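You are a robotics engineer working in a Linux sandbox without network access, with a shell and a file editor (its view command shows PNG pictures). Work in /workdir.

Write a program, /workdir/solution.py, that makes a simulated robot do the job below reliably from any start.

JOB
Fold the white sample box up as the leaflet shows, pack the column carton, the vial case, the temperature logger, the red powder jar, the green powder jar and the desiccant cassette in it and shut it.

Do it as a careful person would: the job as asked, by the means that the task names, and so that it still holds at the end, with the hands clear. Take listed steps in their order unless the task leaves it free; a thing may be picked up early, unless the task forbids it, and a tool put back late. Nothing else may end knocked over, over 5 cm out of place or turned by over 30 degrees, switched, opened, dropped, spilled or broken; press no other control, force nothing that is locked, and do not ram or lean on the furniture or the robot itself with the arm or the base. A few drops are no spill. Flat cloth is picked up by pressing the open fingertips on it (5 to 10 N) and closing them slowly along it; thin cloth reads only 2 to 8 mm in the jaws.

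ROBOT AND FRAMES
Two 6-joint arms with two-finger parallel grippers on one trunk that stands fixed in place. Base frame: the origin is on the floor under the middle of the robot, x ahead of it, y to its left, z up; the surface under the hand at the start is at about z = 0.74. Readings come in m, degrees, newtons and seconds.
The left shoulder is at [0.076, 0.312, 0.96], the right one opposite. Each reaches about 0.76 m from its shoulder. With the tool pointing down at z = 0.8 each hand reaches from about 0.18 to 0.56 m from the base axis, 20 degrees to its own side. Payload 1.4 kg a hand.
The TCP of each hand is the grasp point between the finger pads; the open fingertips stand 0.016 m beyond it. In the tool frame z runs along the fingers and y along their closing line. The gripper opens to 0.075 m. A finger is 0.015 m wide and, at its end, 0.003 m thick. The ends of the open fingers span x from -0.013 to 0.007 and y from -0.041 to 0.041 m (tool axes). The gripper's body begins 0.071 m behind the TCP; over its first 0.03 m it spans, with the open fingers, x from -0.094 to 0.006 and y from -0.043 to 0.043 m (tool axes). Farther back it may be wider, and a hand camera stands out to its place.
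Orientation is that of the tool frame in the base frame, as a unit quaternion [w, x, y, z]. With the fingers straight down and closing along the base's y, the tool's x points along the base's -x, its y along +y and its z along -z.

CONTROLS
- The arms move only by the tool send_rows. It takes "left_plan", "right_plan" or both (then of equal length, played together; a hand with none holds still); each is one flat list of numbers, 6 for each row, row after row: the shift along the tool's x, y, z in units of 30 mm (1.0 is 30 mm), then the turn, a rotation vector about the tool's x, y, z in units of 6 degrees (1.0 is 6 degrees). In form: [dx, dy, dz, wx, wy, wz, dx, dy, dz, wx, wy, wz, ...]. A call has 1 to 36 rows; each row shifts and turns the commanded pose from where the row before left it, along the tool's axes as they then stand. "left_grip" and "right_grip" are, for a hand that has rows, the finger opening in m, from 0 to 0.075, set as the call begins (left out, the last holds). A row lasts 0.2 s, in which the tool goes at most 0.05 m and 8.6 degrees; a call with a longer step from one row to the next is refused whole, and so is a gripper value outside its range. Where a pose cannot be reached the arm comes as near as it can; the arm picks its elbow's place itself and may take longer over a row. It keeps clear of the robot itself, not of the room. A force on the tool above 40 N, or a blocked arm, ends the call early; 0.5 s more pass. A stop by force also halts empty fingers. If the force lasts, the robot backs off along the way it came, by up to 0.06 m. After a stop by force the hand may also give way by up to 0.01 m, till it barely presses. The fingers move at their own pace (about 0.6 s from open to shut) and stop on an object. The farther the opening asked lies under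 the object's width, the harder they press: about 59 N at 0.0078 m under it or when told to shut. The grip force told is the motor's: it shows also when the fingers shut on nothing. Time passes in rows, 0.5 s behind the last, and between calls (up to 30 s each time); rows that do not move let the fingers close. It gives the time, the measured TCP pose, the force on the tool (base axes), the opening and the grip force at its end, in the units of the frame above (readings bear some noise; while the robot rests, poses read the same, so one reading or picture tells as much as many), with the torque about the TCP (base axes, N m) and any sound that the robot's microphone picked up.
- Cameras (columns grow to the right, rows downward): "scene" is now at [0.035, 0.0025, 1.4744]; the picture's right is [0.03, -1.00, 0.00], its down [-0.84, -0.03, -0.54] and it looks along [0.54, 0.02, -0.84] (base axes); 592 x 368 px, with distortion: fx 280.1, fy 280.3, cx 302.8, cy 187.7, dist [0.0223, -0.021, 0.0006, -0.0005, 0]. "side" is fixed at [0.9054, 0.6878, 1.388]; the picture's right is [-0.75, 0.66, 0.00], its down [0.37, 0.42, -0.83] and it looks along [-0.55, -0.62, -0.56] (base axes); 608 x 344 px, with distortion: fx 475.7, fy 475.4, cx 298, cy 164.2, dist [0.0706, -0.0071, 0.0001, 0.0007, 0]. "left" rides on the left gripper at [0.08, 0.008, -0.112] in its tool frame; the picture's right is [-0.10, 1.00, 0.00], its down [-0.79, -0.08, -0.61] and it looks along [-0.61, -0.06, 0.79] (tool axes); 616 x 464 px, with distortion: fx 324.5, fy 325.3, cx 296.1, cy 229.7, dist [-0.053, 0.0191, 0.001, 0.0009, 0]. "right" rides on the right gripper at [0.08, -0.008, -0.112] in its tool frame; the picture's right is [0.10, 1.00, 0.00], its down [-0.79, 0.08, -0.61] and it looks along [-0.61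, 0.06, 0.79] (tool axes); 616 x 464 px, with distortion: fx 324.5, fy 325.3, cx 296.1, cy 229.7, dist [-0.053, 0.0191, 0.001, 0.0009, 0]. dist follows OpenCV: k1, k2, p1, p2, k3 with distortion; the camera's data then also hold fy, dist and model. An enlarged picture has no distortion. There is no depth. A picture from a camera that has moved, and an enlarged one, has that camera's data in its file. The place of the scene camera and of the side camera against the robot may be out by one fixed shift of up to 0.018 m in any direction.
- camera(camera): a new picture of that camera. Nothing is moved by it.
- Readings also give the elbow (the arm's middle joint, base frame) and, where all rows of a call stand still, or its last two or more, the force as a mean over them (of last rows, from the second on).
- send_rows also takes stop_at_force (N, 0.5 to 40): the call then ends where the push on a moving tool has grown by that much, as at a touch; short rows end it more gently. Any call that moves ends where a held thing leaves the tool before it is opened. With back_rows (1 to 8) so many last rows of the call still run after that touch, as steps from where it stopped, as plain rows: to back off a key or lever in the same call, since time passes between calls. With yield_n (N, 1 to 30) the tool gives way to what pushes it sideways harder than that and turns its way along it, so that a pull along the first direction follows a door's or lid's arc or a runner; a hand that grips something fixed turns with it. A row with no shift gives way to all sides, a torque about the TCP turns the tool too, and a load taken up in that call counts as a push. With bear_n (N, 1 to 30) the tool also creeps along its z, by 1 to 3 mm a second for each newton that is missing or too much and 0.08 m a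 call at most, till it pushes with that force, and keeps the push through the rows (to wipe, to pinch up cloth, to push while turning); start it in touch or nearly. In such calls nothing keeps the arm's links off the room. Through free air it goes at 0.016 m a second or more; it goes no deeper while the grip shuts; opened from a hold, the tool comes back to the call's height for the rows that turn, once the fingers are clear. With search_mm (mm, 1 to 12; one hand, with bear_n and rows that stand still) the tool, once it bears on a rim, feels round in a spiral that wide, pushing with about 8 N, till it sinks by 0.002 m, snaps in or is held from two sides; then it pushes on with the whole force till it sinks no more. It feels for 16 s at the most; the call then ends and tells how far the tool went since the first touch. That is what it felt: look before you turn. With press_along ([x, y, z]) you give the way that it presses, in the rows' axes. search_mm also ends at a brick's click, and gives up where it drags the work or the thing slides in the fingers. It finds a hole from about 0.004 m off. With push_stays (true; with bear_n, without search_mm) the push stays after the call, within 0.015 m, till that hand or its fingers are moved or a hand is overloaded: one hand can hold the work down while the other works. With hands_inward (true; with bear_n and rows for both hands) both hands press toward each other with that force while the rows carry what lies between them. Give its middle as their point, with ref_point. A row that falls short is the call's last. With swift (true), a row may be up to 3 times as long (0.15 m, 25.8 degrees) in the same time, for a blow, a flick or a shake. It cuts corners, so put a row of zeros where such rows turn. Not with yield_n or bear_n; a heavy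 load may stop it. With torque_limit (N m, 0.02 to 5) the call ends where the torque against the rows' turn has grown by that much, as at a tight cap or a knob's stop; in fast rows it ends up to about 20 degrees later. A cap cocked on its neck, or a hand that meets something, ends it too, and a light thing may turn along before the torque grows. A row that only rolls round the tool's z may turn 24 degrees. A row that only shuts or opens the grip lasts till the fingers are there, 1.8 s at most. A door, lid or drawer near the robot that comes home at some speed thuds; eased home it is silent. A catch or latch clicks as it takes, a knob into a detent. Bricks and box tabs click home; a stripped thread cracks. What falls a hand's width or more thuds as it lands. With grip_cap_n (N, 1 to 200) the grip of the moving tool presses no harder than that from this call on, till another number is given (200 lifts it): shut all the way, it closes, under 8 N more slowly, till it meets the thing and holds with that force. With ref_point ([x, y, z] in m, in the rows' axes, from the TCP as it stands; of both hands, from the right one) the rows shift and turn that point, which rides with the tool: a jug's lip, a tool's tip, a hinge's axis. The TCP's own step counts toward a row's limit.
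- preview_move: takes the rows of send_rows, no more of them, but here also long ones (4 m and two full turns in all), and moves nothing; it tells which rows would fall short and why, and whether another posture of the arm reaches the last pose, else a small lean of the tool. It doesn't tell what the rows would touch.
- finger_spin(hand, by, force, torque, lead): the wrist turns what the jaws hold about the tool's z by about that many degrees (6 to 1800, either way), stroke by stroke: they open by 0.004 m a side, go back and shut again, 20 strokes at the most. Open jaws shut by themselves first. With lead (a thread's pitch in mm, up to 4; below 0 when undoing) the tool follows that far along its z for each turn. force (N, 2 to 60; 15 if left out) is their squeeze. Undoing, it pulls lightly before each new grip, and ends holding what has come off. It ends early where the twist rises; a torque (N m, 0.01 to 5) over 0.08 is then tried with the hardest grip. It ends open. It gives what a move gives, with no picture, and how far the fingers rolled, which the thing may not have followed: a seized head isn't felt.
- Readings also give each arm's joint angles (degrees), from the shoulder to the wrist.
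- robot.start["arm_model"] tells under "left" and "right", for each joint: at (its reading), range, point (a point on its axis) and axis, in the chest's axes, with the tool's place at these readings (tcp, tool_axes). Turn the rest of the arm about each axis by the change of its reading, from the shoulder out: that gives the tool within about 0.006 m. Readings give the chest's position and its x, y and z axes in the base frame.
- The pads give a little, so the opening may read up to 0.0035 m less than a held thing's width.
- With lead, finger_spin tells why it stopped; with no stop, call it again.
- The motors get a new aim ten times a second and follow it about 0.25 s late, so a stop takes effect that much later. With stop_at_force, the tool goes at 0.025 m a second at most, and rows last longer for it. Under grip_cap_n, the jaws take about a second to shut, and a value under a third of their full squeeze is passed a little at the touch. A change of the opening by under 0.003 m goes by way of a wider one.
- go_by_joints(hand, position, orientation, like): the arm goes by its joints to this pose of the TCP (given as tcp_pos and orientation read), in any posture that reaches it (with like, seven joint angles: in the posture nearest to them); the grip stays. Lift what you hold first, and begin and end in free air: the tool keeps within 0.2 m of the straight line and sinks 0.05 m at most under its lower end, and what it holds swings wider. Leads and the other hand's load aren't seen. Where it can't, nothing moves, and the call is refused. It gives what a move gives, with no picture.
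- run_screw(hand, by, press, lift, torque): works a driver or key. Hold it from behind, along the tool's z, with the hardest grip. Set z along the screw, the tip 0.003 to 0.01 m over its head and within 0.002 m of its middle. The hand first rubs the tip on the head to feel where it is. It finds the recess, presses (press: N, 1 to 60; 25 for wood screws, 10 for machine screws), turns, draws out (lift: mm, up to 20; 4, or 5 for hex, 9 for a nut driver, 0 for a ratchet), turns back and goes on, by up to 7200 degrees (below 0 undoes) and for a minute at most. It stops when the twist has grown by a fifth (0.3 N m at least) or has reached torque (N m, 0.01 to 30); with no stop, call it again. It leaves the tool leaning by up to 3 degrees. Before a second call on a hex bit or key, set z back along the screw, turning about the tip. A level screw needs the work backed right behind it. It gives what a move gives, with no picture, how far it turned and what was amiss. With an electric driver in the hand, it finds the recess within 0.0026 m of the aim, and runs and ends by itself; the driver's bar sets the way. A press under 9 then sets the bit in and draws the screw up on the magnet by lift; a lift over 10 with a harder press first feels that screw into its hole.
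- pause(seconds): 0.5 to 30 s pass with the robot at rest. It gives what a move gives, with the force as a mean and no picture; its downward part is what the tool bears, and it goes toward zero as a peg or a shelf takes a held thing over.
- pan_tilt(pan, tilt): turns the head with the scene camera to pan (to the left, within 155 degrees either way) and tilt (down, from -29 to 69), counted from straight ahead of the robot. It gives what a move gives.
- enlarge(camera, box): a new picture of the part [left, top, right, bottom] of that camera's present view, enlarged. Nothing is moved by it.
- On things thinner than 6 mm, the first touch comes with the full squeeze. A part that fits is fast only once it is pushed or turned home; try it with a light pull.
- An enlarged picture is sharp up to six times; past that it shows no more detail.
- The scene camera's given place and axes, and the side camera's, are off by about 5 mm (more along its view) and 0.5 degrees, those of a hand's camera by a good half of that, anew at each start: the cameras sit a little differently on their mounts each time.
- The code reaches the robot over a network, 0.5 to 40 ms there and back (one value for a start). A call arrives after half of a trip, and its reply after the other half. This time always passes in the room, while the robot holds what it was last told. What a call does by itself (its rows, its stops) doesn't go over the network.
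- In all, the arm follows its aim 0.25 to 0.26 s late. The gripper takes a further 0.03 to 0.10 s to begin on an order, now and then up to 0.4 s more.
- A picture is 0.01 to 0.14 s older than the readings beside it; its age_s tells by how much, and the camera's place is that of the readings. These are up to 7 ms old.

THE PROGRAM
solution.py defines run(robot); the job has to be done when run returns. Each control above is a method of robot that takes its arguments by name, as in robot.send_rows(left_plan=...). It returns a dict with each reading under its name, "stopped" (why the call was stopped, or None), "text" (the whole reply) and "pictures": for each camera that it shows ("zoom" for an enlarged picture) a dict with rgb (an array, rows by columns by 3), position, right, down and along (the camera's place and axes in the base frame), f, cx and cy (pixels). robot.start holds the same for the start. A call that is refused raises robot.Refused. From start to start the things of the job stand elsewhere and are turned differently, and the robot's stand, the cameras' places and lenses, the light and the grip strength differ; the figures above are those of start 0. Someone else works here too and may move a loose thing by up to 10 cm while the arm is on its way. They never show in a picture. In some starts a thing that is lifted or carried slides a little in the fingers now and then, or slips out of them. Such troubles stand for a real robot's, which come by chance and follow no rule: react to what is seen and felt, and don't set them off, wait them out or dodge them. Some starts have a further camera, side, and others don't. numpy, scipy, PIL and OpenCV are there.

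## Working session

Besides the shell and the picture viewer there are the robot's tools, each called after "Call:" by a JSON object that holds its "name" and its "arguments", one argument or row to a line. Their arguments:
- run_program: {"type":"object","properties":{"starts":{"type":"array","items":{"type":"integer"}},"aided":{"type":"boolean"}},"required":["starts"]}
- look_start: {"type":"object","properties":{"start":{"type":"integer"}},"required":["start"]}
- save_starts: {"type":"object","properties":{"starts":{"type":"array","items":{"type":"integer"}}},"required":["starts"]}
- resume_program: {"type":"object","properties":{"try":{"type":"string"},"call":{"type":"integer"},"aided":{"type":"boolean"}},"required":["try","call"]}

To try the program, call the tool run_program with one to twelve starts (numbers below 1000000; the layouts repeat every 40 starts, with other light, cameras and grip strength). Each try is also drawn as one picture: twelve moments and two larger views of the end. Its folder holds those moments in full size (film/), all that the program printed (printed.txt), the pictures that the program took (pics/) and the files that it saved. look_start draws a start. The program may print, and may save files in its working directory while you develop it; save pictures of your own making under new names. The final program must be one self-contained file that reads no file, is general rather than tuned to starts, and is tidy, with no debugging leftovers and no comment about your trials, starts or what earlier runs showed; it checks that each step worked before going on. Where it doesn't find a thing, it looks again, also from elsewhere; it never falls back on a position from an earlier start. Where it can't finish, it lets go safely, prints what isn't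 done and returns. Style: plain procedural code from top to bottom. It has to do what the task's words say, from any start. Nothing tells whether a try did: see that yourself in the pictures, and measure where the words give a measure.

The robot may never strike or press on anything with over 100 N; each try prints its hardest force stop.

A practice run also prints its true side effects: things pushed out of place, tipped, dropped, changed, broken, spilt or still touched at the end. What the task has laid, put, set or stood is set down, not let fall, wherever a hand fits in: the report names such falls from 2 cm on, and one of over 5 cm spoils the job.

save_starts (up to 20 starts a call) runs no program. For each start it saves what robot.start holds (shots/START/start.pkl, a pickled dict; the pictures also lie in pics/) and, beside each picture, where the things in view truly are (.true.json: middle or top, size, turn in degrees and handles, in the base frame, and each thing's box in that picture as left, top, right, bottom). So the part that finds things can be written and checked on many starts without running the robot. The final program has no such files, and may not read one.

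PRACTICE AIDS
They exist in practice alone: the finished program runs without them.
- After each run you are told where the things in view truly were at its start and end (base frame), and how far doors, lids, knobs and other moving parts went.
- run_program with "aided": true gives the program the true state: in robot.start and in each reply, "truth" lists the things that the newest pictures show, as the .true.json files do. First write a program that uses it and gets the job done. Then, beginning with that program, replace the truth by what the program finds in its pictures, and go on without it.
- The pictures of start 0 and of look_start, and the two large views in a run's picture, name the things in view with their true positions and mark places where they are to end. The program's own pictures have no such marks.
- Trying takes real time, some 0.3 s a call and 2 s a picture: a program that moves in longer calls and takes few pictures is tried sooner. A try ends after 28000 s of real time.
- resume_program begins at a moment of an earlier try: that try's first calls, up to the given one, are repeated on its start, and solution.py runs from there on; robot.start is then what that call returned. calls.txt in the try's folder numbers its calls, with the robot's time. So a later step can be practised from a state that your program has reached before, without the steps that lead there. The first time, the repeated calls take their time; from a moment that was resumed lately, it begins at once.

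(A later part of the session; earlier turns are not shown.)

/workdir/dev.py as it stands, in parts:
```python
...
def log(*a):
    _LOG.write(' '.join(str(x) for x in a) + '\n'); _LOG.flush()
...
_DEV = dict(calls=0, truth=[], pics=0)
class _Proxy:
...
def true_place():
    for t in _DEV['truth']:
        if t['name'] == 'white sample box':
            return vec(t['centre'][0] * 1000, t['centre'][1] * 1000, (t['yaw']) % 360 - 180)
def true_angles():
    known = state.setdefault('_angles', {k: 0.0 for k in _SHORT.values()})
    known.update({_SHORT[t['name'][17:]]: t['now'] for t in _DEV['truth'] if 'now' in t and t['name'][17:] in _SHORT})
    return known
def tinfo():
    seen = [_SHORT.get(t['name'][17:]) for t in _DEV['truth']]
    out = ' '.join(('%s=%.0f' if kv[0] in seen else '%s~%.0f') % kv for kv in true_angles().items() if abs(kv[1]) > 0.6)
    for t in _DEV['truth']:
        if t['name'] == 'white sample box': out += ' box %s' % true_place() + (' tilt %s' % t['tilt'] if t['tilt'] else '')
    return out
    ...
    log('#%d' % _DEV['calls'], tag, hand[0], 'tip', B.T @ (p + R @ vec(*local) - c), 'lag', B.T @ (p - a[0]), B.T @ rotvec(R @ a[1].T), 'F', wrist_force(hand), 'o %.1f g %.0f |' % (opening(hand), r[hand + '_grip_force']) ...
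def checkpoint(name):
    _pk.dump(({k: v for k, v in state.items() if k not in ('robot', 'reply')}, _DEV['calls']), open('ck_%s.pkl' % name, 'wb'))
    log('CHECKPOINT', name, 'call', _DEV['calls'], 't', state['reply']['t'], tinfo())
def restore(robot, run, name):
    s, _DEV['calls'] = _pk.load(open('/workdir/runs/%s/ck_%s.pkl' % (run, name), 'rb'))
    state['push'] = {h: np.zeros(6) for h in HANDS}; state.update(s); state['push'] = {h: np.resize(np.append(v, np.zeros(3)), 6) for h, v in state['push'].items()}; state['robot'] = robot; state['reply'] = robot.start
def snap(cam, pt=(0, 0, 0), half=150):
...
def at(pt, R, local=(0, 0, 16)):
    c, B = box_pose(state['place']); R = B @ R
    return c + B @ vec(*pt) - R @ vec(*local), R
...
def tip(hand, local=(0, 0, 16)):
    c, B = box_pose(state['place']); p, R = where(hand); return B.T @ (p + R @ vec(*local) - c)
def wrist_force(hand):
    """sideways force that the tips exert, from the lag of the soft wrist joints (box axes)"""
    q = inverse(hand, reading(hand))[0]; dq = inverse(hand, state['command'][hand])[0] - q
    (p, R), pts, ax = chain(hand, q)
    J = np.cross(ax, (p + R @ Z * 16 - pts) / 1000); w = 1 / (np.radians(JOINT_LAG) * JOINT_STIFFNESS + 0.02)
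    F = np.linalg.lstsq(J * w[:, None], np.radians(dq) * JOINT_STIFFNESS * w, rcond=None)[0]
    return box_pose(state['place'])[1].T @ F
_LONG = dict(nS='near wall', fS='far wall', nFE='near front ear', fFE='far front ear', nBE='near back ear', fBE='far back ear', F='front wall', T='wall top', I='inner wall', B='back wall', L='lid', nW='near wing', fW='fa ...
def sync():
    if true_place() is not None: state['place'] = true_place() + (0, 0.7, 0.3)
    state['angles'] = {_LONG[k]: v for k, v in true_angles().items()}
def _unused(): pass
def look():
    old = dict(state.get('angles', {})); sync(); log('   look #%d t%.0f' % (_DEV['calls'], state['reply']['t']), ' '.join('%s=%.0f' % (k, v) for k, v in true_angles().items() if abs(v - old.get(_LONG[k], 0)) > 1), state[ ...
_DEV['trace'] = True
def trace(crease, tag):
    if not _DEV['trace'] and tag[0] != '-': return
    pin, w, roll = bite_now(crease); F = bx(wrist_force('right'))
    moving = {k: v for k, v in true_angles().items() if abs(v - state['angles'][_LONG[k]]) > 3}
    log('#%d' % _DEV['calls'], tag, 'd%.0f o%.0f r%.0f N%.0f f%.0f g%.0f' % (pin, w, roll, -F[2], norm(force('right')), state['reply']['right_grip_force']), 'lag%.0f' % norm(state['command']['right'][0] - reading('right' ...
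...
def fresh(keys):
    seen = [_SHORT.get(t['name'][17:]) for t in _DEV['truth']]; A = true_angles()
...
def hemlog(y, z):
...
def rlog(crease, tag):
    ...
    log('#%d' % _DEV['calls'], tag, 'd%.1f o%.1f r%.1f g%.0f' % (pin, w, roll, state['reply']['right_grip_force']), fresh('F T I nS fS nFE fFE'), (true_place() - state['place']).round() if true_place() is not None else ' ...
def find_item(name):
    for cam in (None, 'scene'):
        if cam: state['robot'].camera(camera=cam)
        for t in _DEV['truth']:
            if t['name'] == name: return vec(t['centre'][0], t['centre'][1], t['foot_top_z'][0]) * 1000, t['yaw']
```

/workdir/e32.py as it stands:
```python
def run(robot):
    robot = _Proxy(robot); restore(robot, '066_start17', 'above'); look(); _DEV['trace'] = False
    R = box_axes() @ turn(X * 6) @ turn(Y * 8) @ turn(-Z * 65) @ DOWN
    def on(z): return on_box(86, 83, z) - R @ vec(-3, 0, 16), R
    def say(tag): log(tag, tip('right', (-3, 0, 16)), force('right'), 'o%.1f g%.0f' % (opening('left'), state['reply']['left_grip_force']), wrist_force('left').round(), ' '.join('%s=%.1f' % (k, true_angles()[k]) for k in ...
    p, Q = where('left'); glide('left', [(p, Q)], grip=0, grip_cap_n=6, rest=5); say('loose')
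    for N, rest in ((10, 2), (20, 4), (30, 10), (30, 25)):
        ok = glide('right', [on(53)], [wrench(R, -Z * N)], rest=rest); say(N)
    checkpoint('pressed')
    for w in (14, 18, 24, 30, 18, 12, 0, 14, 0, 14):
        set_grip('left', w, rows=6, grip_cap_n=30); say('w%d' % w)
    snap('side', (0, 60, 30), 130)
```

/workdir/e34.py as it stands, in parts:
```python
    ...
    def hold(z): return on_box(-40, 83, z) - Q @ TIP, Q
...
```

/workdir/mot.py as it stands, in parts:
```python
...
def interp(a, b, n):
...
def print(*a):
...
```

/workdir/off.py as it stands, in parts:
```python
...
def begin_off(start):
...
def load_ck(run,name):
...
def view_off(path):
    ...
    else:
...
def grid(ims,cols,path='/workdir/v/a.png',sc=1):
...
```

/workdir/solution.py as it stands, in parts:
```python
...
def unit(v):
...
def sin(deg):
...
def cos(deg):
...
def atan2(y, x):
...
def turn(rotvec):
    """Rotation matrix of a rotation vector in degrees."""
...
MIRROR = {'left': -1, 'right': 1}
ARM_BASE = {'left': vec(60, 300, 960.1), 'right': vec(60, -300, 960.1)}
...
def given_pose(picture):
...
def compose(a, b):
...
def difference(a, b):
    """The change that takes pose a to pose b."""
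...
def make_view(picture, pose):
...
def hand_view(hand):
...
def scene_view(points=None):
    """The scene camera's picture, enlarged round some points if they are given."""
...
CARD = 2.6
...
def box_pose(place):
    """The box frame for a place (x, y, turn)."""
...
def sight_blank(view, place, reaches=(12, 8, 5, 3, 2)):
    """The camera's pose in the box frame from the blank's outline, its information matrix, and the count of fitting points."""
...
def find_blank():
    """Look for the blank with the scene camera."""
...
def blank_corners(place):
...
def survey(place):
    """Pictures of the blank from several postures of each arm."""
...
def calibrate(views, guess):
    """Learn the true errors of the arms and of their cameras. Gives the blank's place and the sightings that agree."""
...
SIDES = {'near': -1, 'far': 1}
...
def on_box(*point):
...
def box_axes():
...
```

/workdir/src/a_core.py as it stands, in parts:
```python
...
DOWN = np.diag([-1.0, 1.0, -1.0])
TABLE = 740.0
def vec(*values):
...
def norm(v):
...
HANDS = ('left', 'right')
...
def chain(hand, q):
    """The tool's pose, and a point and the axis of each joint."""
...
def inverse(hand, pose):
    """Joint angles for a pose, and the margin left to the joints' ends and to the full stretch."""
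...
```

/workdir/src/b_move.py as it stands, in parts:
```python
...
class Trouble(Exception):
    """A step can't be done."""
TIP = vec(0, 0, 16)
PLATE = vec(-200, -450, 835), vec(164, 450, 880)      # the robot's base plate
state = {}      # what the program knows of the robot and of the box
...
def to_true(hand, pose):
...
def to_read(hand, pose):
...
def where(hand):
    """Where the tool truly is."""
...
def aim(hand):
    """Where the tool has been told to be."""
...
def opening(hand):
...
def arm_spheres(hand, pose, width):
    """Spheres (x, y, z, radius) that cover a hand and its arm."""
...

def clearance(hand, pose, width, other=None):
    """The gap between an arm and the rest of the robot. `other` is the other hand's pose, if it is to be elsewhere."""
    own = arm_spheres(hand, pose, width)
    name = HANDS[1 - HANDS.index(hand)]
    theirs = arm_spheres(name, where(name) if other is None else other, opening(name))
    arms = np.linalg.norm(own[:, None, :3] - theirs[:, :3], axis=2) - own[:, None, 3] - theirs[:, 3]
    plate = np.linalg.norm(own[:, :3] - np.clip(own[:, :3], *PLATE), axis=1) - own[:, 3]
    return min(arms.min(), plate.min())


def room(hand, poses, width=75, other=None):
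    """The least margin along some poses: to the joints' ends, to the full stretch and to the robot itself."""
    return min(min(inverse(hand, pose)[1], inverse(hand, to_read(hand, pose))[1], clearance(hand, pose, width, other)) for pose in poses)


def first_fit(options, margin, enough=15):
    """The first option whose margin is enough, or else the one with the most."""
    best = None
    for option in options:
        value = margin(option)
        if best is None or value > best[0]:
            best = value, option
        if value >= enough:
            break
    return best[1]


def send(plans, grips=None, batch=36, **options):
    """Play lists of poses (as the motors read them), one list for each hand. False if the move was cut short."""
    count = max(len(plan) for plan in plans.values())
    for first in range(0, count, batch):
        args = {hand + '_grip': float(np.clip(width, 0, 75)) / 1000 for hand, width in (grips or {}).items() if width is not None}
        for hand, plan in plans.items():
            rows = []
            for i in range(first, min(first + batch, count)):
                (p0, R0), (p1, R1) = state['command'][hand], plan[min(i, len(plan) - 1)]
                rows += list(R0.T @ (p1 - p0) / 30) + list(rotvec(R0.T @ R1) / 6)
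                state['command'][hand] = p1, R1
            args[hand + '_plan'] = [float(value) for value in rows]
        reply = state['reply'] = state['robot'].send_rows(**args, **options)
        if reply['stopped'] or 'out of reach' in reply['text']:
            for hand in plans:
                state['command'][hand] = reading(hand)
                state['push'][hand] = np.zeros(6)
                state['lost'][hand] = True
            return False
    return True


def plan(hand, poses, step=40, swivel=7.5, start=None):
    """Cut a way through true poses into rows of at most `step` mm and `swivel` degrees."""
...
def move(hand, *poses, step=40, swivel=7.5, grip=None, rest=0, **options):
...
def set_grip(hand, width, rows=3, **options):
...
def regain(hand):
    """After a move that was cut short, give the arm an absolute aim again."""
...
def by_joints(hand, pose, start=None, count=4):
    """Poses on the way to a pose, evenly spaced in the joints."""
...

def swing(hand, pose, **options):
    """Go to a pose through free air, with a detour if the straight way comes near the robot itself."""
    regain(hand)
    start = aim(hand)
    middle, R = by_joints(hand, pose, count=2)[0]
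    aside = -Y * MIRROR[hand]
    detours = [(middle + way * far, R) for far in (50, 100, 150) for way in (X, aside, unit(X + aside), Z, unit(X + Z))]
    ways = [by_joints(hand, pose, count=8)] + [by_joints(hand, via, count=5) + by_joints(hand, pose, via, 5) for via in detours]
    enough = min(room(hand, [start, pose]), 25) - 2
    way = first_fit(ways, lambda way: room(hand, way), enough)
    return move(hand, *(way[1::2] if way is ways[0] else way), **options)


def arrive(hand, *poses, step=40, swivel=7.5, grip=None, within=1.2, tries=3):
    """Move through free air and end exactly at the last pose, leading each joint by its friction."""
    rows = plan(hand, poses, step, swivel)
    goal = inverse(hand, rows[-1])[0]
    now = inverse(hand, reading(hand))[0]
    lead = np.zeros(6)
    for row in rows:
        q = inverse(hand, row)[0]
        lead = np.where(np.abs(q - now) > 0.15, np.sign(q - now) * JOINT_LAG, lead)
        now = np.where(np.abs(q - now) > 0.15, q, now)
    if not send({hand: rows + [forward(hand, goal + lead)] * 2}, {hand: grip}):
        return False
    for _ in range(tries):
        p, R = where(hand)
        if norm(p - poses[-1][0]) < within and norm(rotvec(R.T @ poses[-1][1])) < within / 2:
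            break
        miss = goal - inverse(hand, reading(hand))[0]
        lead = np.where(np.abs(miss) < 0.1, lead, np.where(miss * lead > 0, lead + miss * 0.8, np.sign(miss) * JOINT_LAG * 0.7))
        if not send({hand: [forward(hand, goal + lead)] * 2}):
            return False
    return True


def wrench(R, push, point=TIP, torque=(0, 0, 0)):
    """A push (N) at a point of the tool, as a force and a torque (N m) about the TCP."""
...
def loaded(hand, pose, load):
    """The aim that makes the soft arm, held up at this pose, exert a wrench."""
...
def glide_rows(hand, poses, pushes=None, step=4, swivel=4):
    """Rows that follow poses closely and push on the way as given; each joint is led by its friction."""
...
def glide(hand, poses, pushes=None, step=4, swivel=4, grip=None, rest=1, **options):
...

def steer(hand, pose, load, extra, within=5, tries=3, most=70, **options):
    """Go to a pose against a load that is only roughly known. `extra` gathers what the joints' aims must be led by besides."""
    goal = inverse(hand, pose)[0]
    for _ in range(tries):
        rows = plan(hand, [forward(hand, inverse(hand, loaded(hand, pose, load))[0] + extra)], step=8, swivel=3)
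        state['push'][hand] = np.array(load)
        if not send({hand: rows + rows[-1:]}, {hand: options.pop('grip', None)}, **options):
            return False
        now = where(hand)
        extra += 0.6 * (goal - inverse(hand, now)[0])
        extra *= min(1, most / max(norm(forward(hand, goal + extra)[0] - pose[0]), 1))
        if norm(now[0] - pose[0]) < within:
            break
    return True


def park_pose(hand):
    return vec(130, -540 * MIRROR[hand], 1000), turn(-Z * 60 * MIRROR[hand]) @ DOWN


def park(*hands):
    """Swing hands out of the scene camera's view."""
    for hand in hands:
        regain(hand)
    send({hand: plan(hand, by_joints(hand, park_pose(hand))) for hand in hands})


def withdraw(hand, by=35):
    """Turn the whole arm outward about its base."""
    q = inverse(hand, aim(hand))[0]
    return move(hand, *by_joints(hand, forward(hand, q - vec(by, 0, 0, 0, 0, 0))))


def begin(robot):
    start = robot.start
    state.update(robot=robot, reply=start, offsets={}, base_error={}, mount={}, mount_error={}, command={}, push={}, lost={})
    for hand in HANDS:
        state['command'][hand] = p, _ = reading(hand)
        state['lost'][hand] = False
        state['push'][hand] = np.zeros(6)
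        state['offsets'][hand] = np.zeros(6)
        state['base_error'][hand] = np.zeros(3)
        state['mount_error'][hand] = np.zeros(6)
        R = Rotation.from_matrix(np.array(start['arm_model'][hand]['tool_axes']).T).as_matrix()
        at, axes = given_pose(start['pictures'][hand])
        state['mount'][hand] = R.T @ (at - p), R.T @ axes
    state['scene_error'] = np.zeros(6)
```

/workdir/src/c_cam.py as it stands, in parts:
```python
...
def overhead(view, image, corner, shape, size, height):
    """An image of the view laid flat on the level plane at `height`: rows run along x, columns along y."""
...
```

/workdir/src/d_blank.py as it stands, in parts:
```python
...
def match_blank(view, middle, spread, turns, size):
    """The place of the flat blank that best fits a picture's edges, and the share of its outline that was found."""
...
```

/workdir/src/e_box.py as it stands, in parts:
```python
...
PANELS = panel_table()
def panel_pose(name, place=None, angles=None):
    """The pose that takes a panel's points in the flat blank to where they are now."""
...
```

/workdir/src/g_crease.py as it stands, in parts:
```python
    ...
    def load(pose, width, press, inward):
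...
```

View /workdir/v/a.png

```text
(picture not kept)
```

```bash
cd /workdir && cp -r src src_old && cat > src/f_table.py <<'EOF'


# ---------------------------------------------------------------- the free part of the table

MAP_CORNER, MAP_SHAPE, MAP_STEP = vec(60, -760), (190, 290), 4


def map_points():
    rows, columns = np.mgrid[:MAP_SHAPE[0], :MAP_SHAPE[1]]
    return np.stack([MAP_CORNER[0] + rows * MAP_STEP, MAP_CORNER[1] + columns * MAP_STEP, np.full(MAP_SHAPE, TABLE)], -1)


def behind_robot(view, points):
    """Which points the robot hides from a camera."""
    eye = view['pose'][0]
    rays = points - eye
    rays = rays / np.linalg.norm(rays, axis=-1, keepdims=True)
    hidden = (eye + rays * (PLATE[1][2] - eye[2]) / rays[..., 2:])[..., 0] < PLATE[1][0]
    for hand in HANDS:
        shoulder, elbow = chain(hand, inverse(hand, where(hand))[0])[1][1:3]
        for *middle, radius in list(arm_spheres(hand, where(hand), 75)) + [(*shoulder, 60), (*elbow, 55)]:
            hidden |= np.linalg.norm(np.cross(middle - eye, rays), axis=-1) < radius + 12
    return hidden


def map_table(view):
    """Note the table's near edge, and how far each spot is from anything but the box."""
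    flat, seen = overhead(view, cv2.GaussianBlur(view['rgb'].astype(np.float32), (0, 0), 0.8), MAP_CORNER, MAP_SHAPE, MAP_STEP, TABLE)
    seen &= ~behind_robot(view, map_points())
    card = np.zeros(MAP_SHAPE, np.uint8)
    for name in PANELS:
        cv2.fillPoly(card, [np.round((panel_corners(name)[:, :2] - MAP_CORNER) / MAP_STEP)[:, ::-1].astype(np.int32)], 1)
    apart = cv2.distanceTransform(1 - card, cv2.DIST_L2, 3) * MAP_STEP
    levels = np.log(flat + 5)
    change = levels - np.median(levels[seen & (apart > 12) & (apart < 40)], axis=0)
    light, tint = change.mean(-1), np.ptp(change, axis=-1)
    other = (seen & (apart > 10) & ((light < -0.45) | (light > 0.24) | (tint > 0.1))).astype(np.uint8)
    other = cv2.morphologyEx(other, cv2.MORPH_OPEN, np.ones((2, 2)))
    band = np.abs(map_points()[0, :, 1] - state['place'][1] + 100) < 250
    off = other[:, band].sum(1) > 0.6 * np.maximum((seen & (apart > 10))[:, band].sum(1), 10)
    off[int((state['place'][0] - 100 - MAP_CORNER[0]) / MAP_STEP):] = False
    last = np.flatnonzero(off).max(initial=0)
    other[:last + 5] = 0
    state['table edge'] = MAP_CORNER[0] + (last + 1) * MAP_STEP
    state['free'] = cv2.distanceTransform(1 - other, cv2.DIST_L2, 3) * MAP_STEP


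def free_round(points):
    """The least distance from some points to anything else on the table."""
    cells = (np.atleast_2d(points)[:, :2] - MAP_CORNER) / MAP_STEP
    return map_coordinates(state['free'], cells.T, order=1, mode='constant').min()
EOF
cat >> src/e_box.py <<'EOF'


def panel_corners(name, place=None):
    p, R = panel_pose(name, place)
    return p + PANELS[name][3] @ R.T
EOF
cat > t.py <<'EOF'
exec(open('off.py').read())
import json,time
ims=[]
def one(st,f):
    v=view_off(f)
    T={t['name']:t for ff in glob.glob(f'shots/{st}/pics/*.true.json') for t in (lambda d:d if isinstance(d,list) else d.get('things',d))(json.load(open(ff)))}
    b=T['white sample box']; pl=vec(b['centre'][0]*1e3,b['centre'][1]*1e3,b['yaw']%360-180)
    state['place'],sh=match_blank(v,pl,(36,36),pl[2]+np.arange(-4,5,2),3); state['angles']={n:0 for n in PANELS}
    t=time.time(); map_table(v)
    flat,seen=overhead(v,v['rgb'],MAP_CORNER,MAP_SHAPE,MAP_STEP,TABLE)
    flat[state['free']==0]=flat[state['free']==0]//2+np.array([127,0,0],np.uint8)
    flat[behind_robot(v,map_points())]//=2
    flat[int((state['table edge']-60)/4)]=(0,255,0)
    ims.append(cv2.resize(np.ascontiguousarray(flat[::-1,::-1]),None,fx=1.3,fy=1.3)); print(st,state['table edge'],pl[0],round(time.time()-t,2),end=' | ')
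for st in (17,7):
    begin_off(st)
    for h in HANDS:
        p,R=park_pose(h); q=Rotation.from_matrix(R).as_quat(); state['reply'][h+'_tcp_pos']=p/1000; state['reply'][h+'_orientation']=np.roll(q,1); state['command'][h]=p,R
    one(st,f'runs/008_start{st}/pics/003_scene.png')
for st in (0,1,2,3,4,5,6,8,9,10,11,12,13,15):
    begin_off(st); one(st,f'shots/{st}/pics/000_scene.png')
grid(ims,4)
EOF
python3 t.py
```

```text
17 272.0 433.0 0.23 | 7 260.0 436.0 0.2 | 0 316.0 489.0 0.25 | 1 64.0 371.0 0.21 | 2 64.0 322.0 0.22 | 3 276.0 431.0 0.19 | 4 308.0 511.0 0.25 | 5 256.0 461.0 0.23 | 6 320.0 487.0 0.25 | 8 264.0 464.0 0.17 | 9 216.0 343.0 0.26 | 10 256.0 456.0 0.21 | 11 64.0 356.0 0.22 | 12 64.0 387.0 0.24 | 13 64.0 339.0 0.25 | 15 308.0 470.0 0.22 | 
```

View /workdir/v/a.png

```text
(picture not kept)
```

```bash
cd /workdir && python3 - <<'EOF'
s=open('src/f_table.py').read()
a=s.index("    light, tint ="); b=s.index("def free_round")
s=s[:a]+'''    light, tint = change.mean(-1), np.ptp(change, axis=-1)
    seen &= apart > 14
    band = np.abs(map_points()[0, :, 1] - state['place'][1] + 100) < 250
    off = (seen & ((light < -0.45) | (tint > 0.1)))[:, band].sum(1) > 0.6 * np.maximum(seen[:, band].sum(1), 10)
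    off[int((state['place'][0] - 100 - MAP_CORNER[0]) / MAP_STEP):] = False
    first_seen = np.argmax(seen[:, band].mean(1) > 0.1)
    last = np.flatnonzero(off).max(initial=first_seen - 3)
    sharp = cv2.morphologyEx(light, cv2.MORPH_GRADIENT, np.ones((3, 3))) > 0.17
    other = (seen & (sharp | (tint > 0.12) | (light > 0.42))).astype(np.uint8)
    other[:last + 6] = 0
    _, labels, sizes, _ = cv2.connectedComponentsWithStats(other)
    other &= sizes[labels, cv2.CC_STAT_AREA] > 25
    state['table edge'] = MAP_CORNER[0] + (last + 1) * MAP_STEP
    state['free'] = cv2.distanceTransform(1 - other, cv2.DIST_L2, 3) * MAP_STEP


'''+s[b:]
open('src/f_table.py','w').write(s)
EOF
sed -i 's/for st in (0,1,2,3,4,5,6,8,9,10,11,12,13,15)/for st in (0,1,2,6,13,15)/' t.py; python3 t.py; cat > t2.py <<'EOF'
exec(open('off.py').read())
import time
begin_off(17); load_ck('008_start17','cal')
pose=(vec(400,-200,780),DOWN)
for f in (lambda: inverse('right',pose), lambda: to_read('right',pose), lambda: where('left'), lambda: arm_spheres('right',pose,75), lambda: room('right',[pose])):
    t=time.time()
    for i in range(200): f()
    print(round((time.time()-t)*5,2),'ms')
EOF
python3 t2.py
```

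```text
17 268.0 433.0 0.23 | 7 256.0 436.0 0.23 | 0 312.0 489.0 0.2 | 1 204.0 371.0 0.2 | 2 468.0 322.0 0.46 | 6 200.0 487.0 0.19 | 13 208.0 339.0 0.19 | 15 304.0 470.0 0.21 | 0.12 ms
0.63 ms
0.91 ms
0.23 ms
1.93 ms
```

View /workdir/v/a.png

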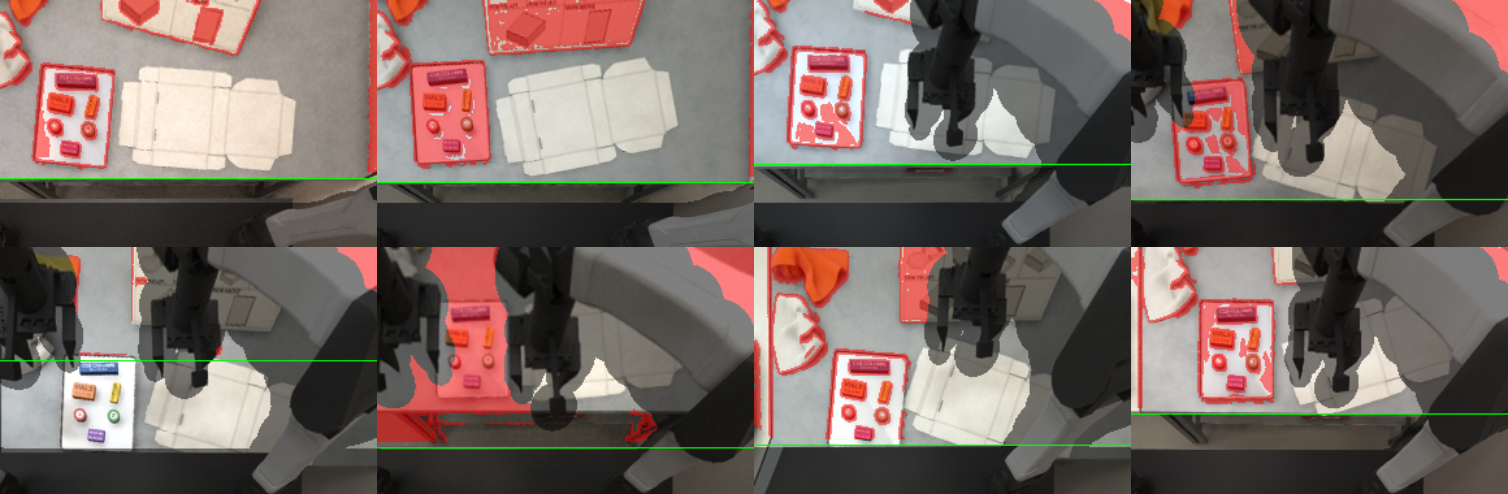

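```bash
cd /workdir && python3 - <<'EOF'
s=open('src/f_table.py').read()
s=s.replace("    seen &= apart > 14\n","    first_seen = np.argmax(seen.any(1))\n    seen &= apart > 14\n").replace("    first_seen = np.argmax(seen[:, band].mean(1) > 0.1)\n","")
open('src/f_table.py','w').write(s)
s=open('src/b_move.py').read()
a=s.index("def room("); b=s.index("def first_fit")
s=s[:a]+'''def least(margins):
    """The least of some margins, or the first one that is well below zero."""
    lowest = np.inf
    for margin in margins:
        lowest = min(lowest, margin)
        if lowest < -15:
            break
    return lowest


def room(hand, poses, width=75, other=None):
    """The least margin along some poses: to the joints' ends, to the full stretch and to the robot itself."""
    name = HANDS[1 - HANDS.index(hand)]
    theirs = arm_spheres(name, where(name) if other is None else other, opening(name))
    return least(min(inverse(hand, pose)[1], inverse(hand, to_read(hand, pose))[1], clearance(hand, pose, width, theirs)) for pose in poses)


'''+s[b:]
a=s.index("def clearance("); b=s.index("    arms = np.linalg")
s=s[:a]+'''def clearance(hand, pose, width, theirs):
    """The gap between an arm and the plate or the spheres of the other arm."""
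    own = arm_spheres(hand, pose, width)
'''+s[b:]
a=s.index("def park(*hands)"); b=s.index("def withdraw")
s=s[:a]+'''def park(*hands):
    """Swing hands out of the scene camera's view."""
    for _ in range(2):
        hands = [hand for hand in hands if norm(where(hand)[0] - park_pose(hand)[0]) > 40]
        for hand in hands:
            regain(hand)
            state['push'][hand] = np.zeros(6)
        if not hands or send({hand: plan(hand, way_to(hand, park_pose(hand)), 46, 8.2) for hand in hands}):
            break


'''+s[b:]
a=s.index("def swing("); b=s.index("def arrive")
s=s[:a]+'''def way_to(hand, pose):
    """Poses that lead to a pose, with a detour if the straight way comes near the robot itself."""
    start = aim(hand)
    middle, R = by_joints(hand, pose, count=2)[0]
    aside = -Y * MIRROR[hand]
    detours = [(middle + way * far, R) for far in (50, 100, 150) for way in (X, aside, unit(X + aside), Z, unit(X + Z))]
    ways = [by_joints(hand, pose, count=8)] + [by_joints(hand, via, count=5) + by_joints(hand, pose, via, 5) for via in detours]
    enough = min(room(hand, [start, pose]), 20) - 2
    way = first_fit(ways, lambda way: room(hand, way), enough)
    return way[1::2] if way is ways[0] else way


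def swing(hand, pose, **options):
    """Go to a pose through free air."""
    regain(hand)
    state['push'][hand] = np.zeros(6)
    return move(hand, *way_to(hand, pose), step=46, swivel=8.2, **options)


'''+s[b:]
s=s.replace('''def steer(''','''def glide_both(poses, pushes, rest=2):
    """Glide with both hands at once; both arguments are dicts by hand."""
    rows = {hand: glide_rows(hand, poses[hand], pushes[hand]) for hand in HANDS}
    count = max(len(own) for own in rows.values())
    return send({hand: [own[i * len(own) // count] for i in range(count)] + own[-1:] * rest for hand, own in rows.items()})


def raised(pose, by):
    return pose[0] + Z * by, pose[1]


def lift_off(hand, by=80, **options):
    pose = where(hand)
    glide(hand, [raised(pose, 2), raised(pose, by)], step=20, rest=0, **options)
    regain(hand)


def steer(''')
a=s.index("def steer("); b=s.index("def park_pose")
s=s[:a]+s[b:]
s=s.replace('''        reply = state['reply'] = state['robot'].send_rows(**args, **options)
''','''        reply = state['reply'] = state['robot'].send_rows(**args, **options)
        state['clicks'] += reply['text'].count('click')
''').replace("push={}, lost={})","push={}, lost={}, clicks=0)")
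open('src/b_move.py','w').write(s)
EOF
rm src/g_crease.py src/h_ears.py src/i_front.py src/j_lid.py src/k_pack.py
cat > src/h_shift.py <<'EOF'


# ---------------------------------------------------------------- moving the box to where a step has room

def wall_pose(name, side, height, place):
    """The tool astride a side wall, its fingertips `height` mm up the wall."""
    p, R = panel_pose(name, place, {name: max(state['angles'][name], 80)})
    _, point, out, _ = PANELS[name]
    up, inward = R @ out, R @ Z
    axes = np.array([np.cross(side * inward, -up), side * inward, -up]).T
    return p + R @ point + up * height - axes @ TIP, axes


def bottom_pose(spot, spin, height, place):
    """The open fingertips `height` mm over a spot of the box's bottom."""
    p, B = box_pose(place)
    R = B @ turn(Z * spin) @ DOWN
    return p + B @ vec(*spot, CARD + height) - R @ TIP, R


def best_hold(places):
    """A way to take the box along through some places: the poses above and along the way, whether a wall is gripped, and the margin."""
    holds = [([wall_pose(side + ' wall', way, height, place) for height, place in [(95, places[0])] + [(26, place) for place in places]], True)
             for side in SIDES if state['angles'][side + ' wall'] > 70 for way in (1, -1)]
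    if state['angles']['front wall'] < 20:
        holds += [([bottom_pose((x, -30), spin, height, place) for height, place in [(80, places[0])] + [(0, place) for place in places]], False)
                  for x in (0, -40, 40) for spin in (0, 45)]
    poses, gripped = first_fit(holds, lambda hold: room('right', hold[0], 40))
    return poses, gripped, room('right', poses, 40)


def places_to(goal):
    return [state['place'] + (goal - state['place']) * t for t in np.linspace(0, 1, 5)]


def shift_box(goal):
    """Slide the box to a new place, by a wall or with the fingertips pressed on its bottom."""
    (above, *way), gripped, _ = best_hold(places_to(goal))
    if gripped:
        if swing('right', above, grip=36, grip_cap_n=200) and arrive('right', way[0], step=20, within=2) and set_grip('right', 0, grip_cap_n=25):
            glide('right', way[1:], step=10, swivel=3)
        set_grip('right', 36, rows=2, grip_cap_n=200)
    elif swing('right', above, grip=75, grip_cap_n=200) and glide('right', [raised(way[0], 8), way[0]], [np.zeros(3), -Z * 6], step=12):
        ahead = unit(way[-1][0] - way[0][0] + Z * 1e-3) * 2
        glide('right', way[1:], -Z * 6 + ahead, step=7, swivel=2)
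    lift_off('right', 75)
    look()


def box_free(place):
    """How far the box, at some place, is from the other things."""
    outlines = [panel_corners(name, place) for name in PANELS]
    points = np.vstack([a + (np.roll(a, 1, 0) - a) * t for a in outlines for t in (0, 0.25, 0.5, 0.75)])
    return free_round(points[points[:, 0] > state['table edge']])


def on_table(*points):
    """How far some points keep from the table's edge and from other things."""
    return min(np.min(np.array(points)[:, 0]) - state['table edge'] + 6, free_round(np.array(points)) + 6)


def make_room(margin, needed=10):
    """Move the box, if need be, to a place where `margin()` is good."""
    def worth(place):
        now = state['place']
        weight = box_pose(place)[0] + box_pose(place)[1] @ vec(0, -75, 0)
        value = min(min(weight[0], place[0]) - state['table edge'] - 40, box_free(place) + 6)
        if value > 0:
            state['place'] = place
            value = min(value, margin())
            state['place'] = now
        if value > 0:
            way = places_to(place)
            value = min(value, best_hold(way)[2] + 10, 20 * (min(box_free(between) for between in way[1:-1]) - min(box_free(now), 4) + 2))
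        return value - 0.02 * cost(place)

    def cost(place):
        return norm((place - state['place']) * vec(1, 0.7, 3))

    for _ in range(3):
        if margin() >= needed:
            return
        places = [vec(x, y, angle) for x in range(320, 501, 12) for y in range(-380, 41, 28) for angle in range(-32, 33, 8)]
        places = sorted(places, key=cost)[:1200]
        goal = first_fit(places, lambda place: worth(place) + 0.02 * min(cost(place), 100), needed + 7)
        log('  make room', round(margin()), goal, round(worth(goal)))
        if worth(goal) < margin() + 1:
            return
        shift_box(goal)
EOF
cat > src/i_crease.py <<'EOF'


# ---------------------------------------------------------------- creasing a flap with one hand
# One finger pins the card behind the crease, the other catches the flap's edge; the hand rolls and closes.
# A crease springs back to a fixed share of the angle that it was held at.

WIDTH = {'near wall': 48.5, 'far wall': 48.5, 'near wing': 39.2, 'far wing': 39.2, 'lid flap': 43.0, 'inner wall': 45.3, 'front wall': 56.3}
SPRING_BACK = 0.58


def flap_angle(name):
    return state['angles'][name] + (state['angles']['wall top'] if name == 'inner wall' else 0)


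def crease_at(name, side, along):
    _, point, out, _ = PANELS[name]
    out = box_axes() @ out
    axis = np.cross(out, Z)
    return dict(name=name, hinge=on_box(point[0], point[1], CARD) + axis * along, out=out, axis=axis, side=side, width=WIDTH[name],
                angle=flap_angle(name), upright=np.array([np.cross(side * out, -Z), side * out, -Z]).T)


def bite_pose(crease, pin, width, roll, lift=0):
    """The pose with one fingertip `pin` mm behind the crease."""
    R = turn(crease['axis'] * roll) @ crease['upright']
    return crease['hinge'] - crease['out'] * pin + Z * lift - R @ vec(-3, -crease['side'] * width / 2, 16), R


def bite_room(crease):
    spots = [crease['hinge'] - crease['out'] * 25]
    if crease['angle'] < 13:
        spots.append(crease['hinge'] + crease['out'] * (crease['width'] + 6))
    steps = (45, 75, 0), (15, 55, 36), (5, 60, -2), (25, 8, 32), (20, 75, 0, 80)
    support = on_table(*spots)
    return support if support < 0 else min(support, room('right', [bite_pose(crease, *step) for step in steps]) - 8)


def best_crease(name):
    """The place along a crease, and the way round of the hand, that leave the arm room."""
    shifts = (25, 10) if name in ('inner wall', 'front wall') else (0, -22, 22)
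    return first_fit([crease_at(name, side, -along * side) for along in shifts for side in (1, -1)], bite_room, 17)


def bite_now(crease):
    """The present distance of the pin behind the crease, the opening and the roll."""
    p, R = where('right')
    width = opening('right')
    pin = (crease['hinge'] - p - R @ vec(0, -crease['side'] * width / 2, 16)) @ crease['out']
    return pin, width, atan2(R[:, 2] @ crease['out'], -R[2, 2])


def bear(crease, steps, press, inward=0.28, share=1, **options):
    """Go through (pin, opening, roll) steps while the pin bears down.
    `inward` is the push away from the flap and `share` the load on the pin, both as parts of the whole."""
    def load(pose, width, press, inward):
        full = wrench(pose[1], -Z - crease['out'] * inward, vec(0, -crease['side'] * (width / 2 + 1.5) * share, 16)) * press
        bend = np.abs(inverse('right', loaded('right', pose, full))[0] - inverse('right', pose)[0]).max()
        return full * min(1, 24 / bend)

    poses = [bite_pose(crease, *step) for step in steps]
    loads = [load(pose, step[1], press, inward) for pose, step in zip(poses, steps)]
    # A call may only end with the arm trailing its aim by a modest way.
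    ends = [load(poses[-1], steps[-1][1], press * part, inward * way) for part, way in ((1, 1), (1, 0.7), (1, 0.4), (1, 0), (0.8, 0), (0.6, 0))]
    last = first_fit(ends, lambda end: 44 + 3.3 * norm(end[:3]) - norm(loaded('right', poses[-1], end)[0] - poses[-1][0]), 0)
    rows = glide_rows('right', poses, loads, options.pop('step', 4), options.pop('swivel', 3))
    rows += rows[-1:] * options.pop('rest', 0)
    if last is not ends[0]:
        rows += plan('right', [loaded('right', poses[-1], last)], 30, start=to_true('right', rows[-1]))
        state['push']['right'] = last
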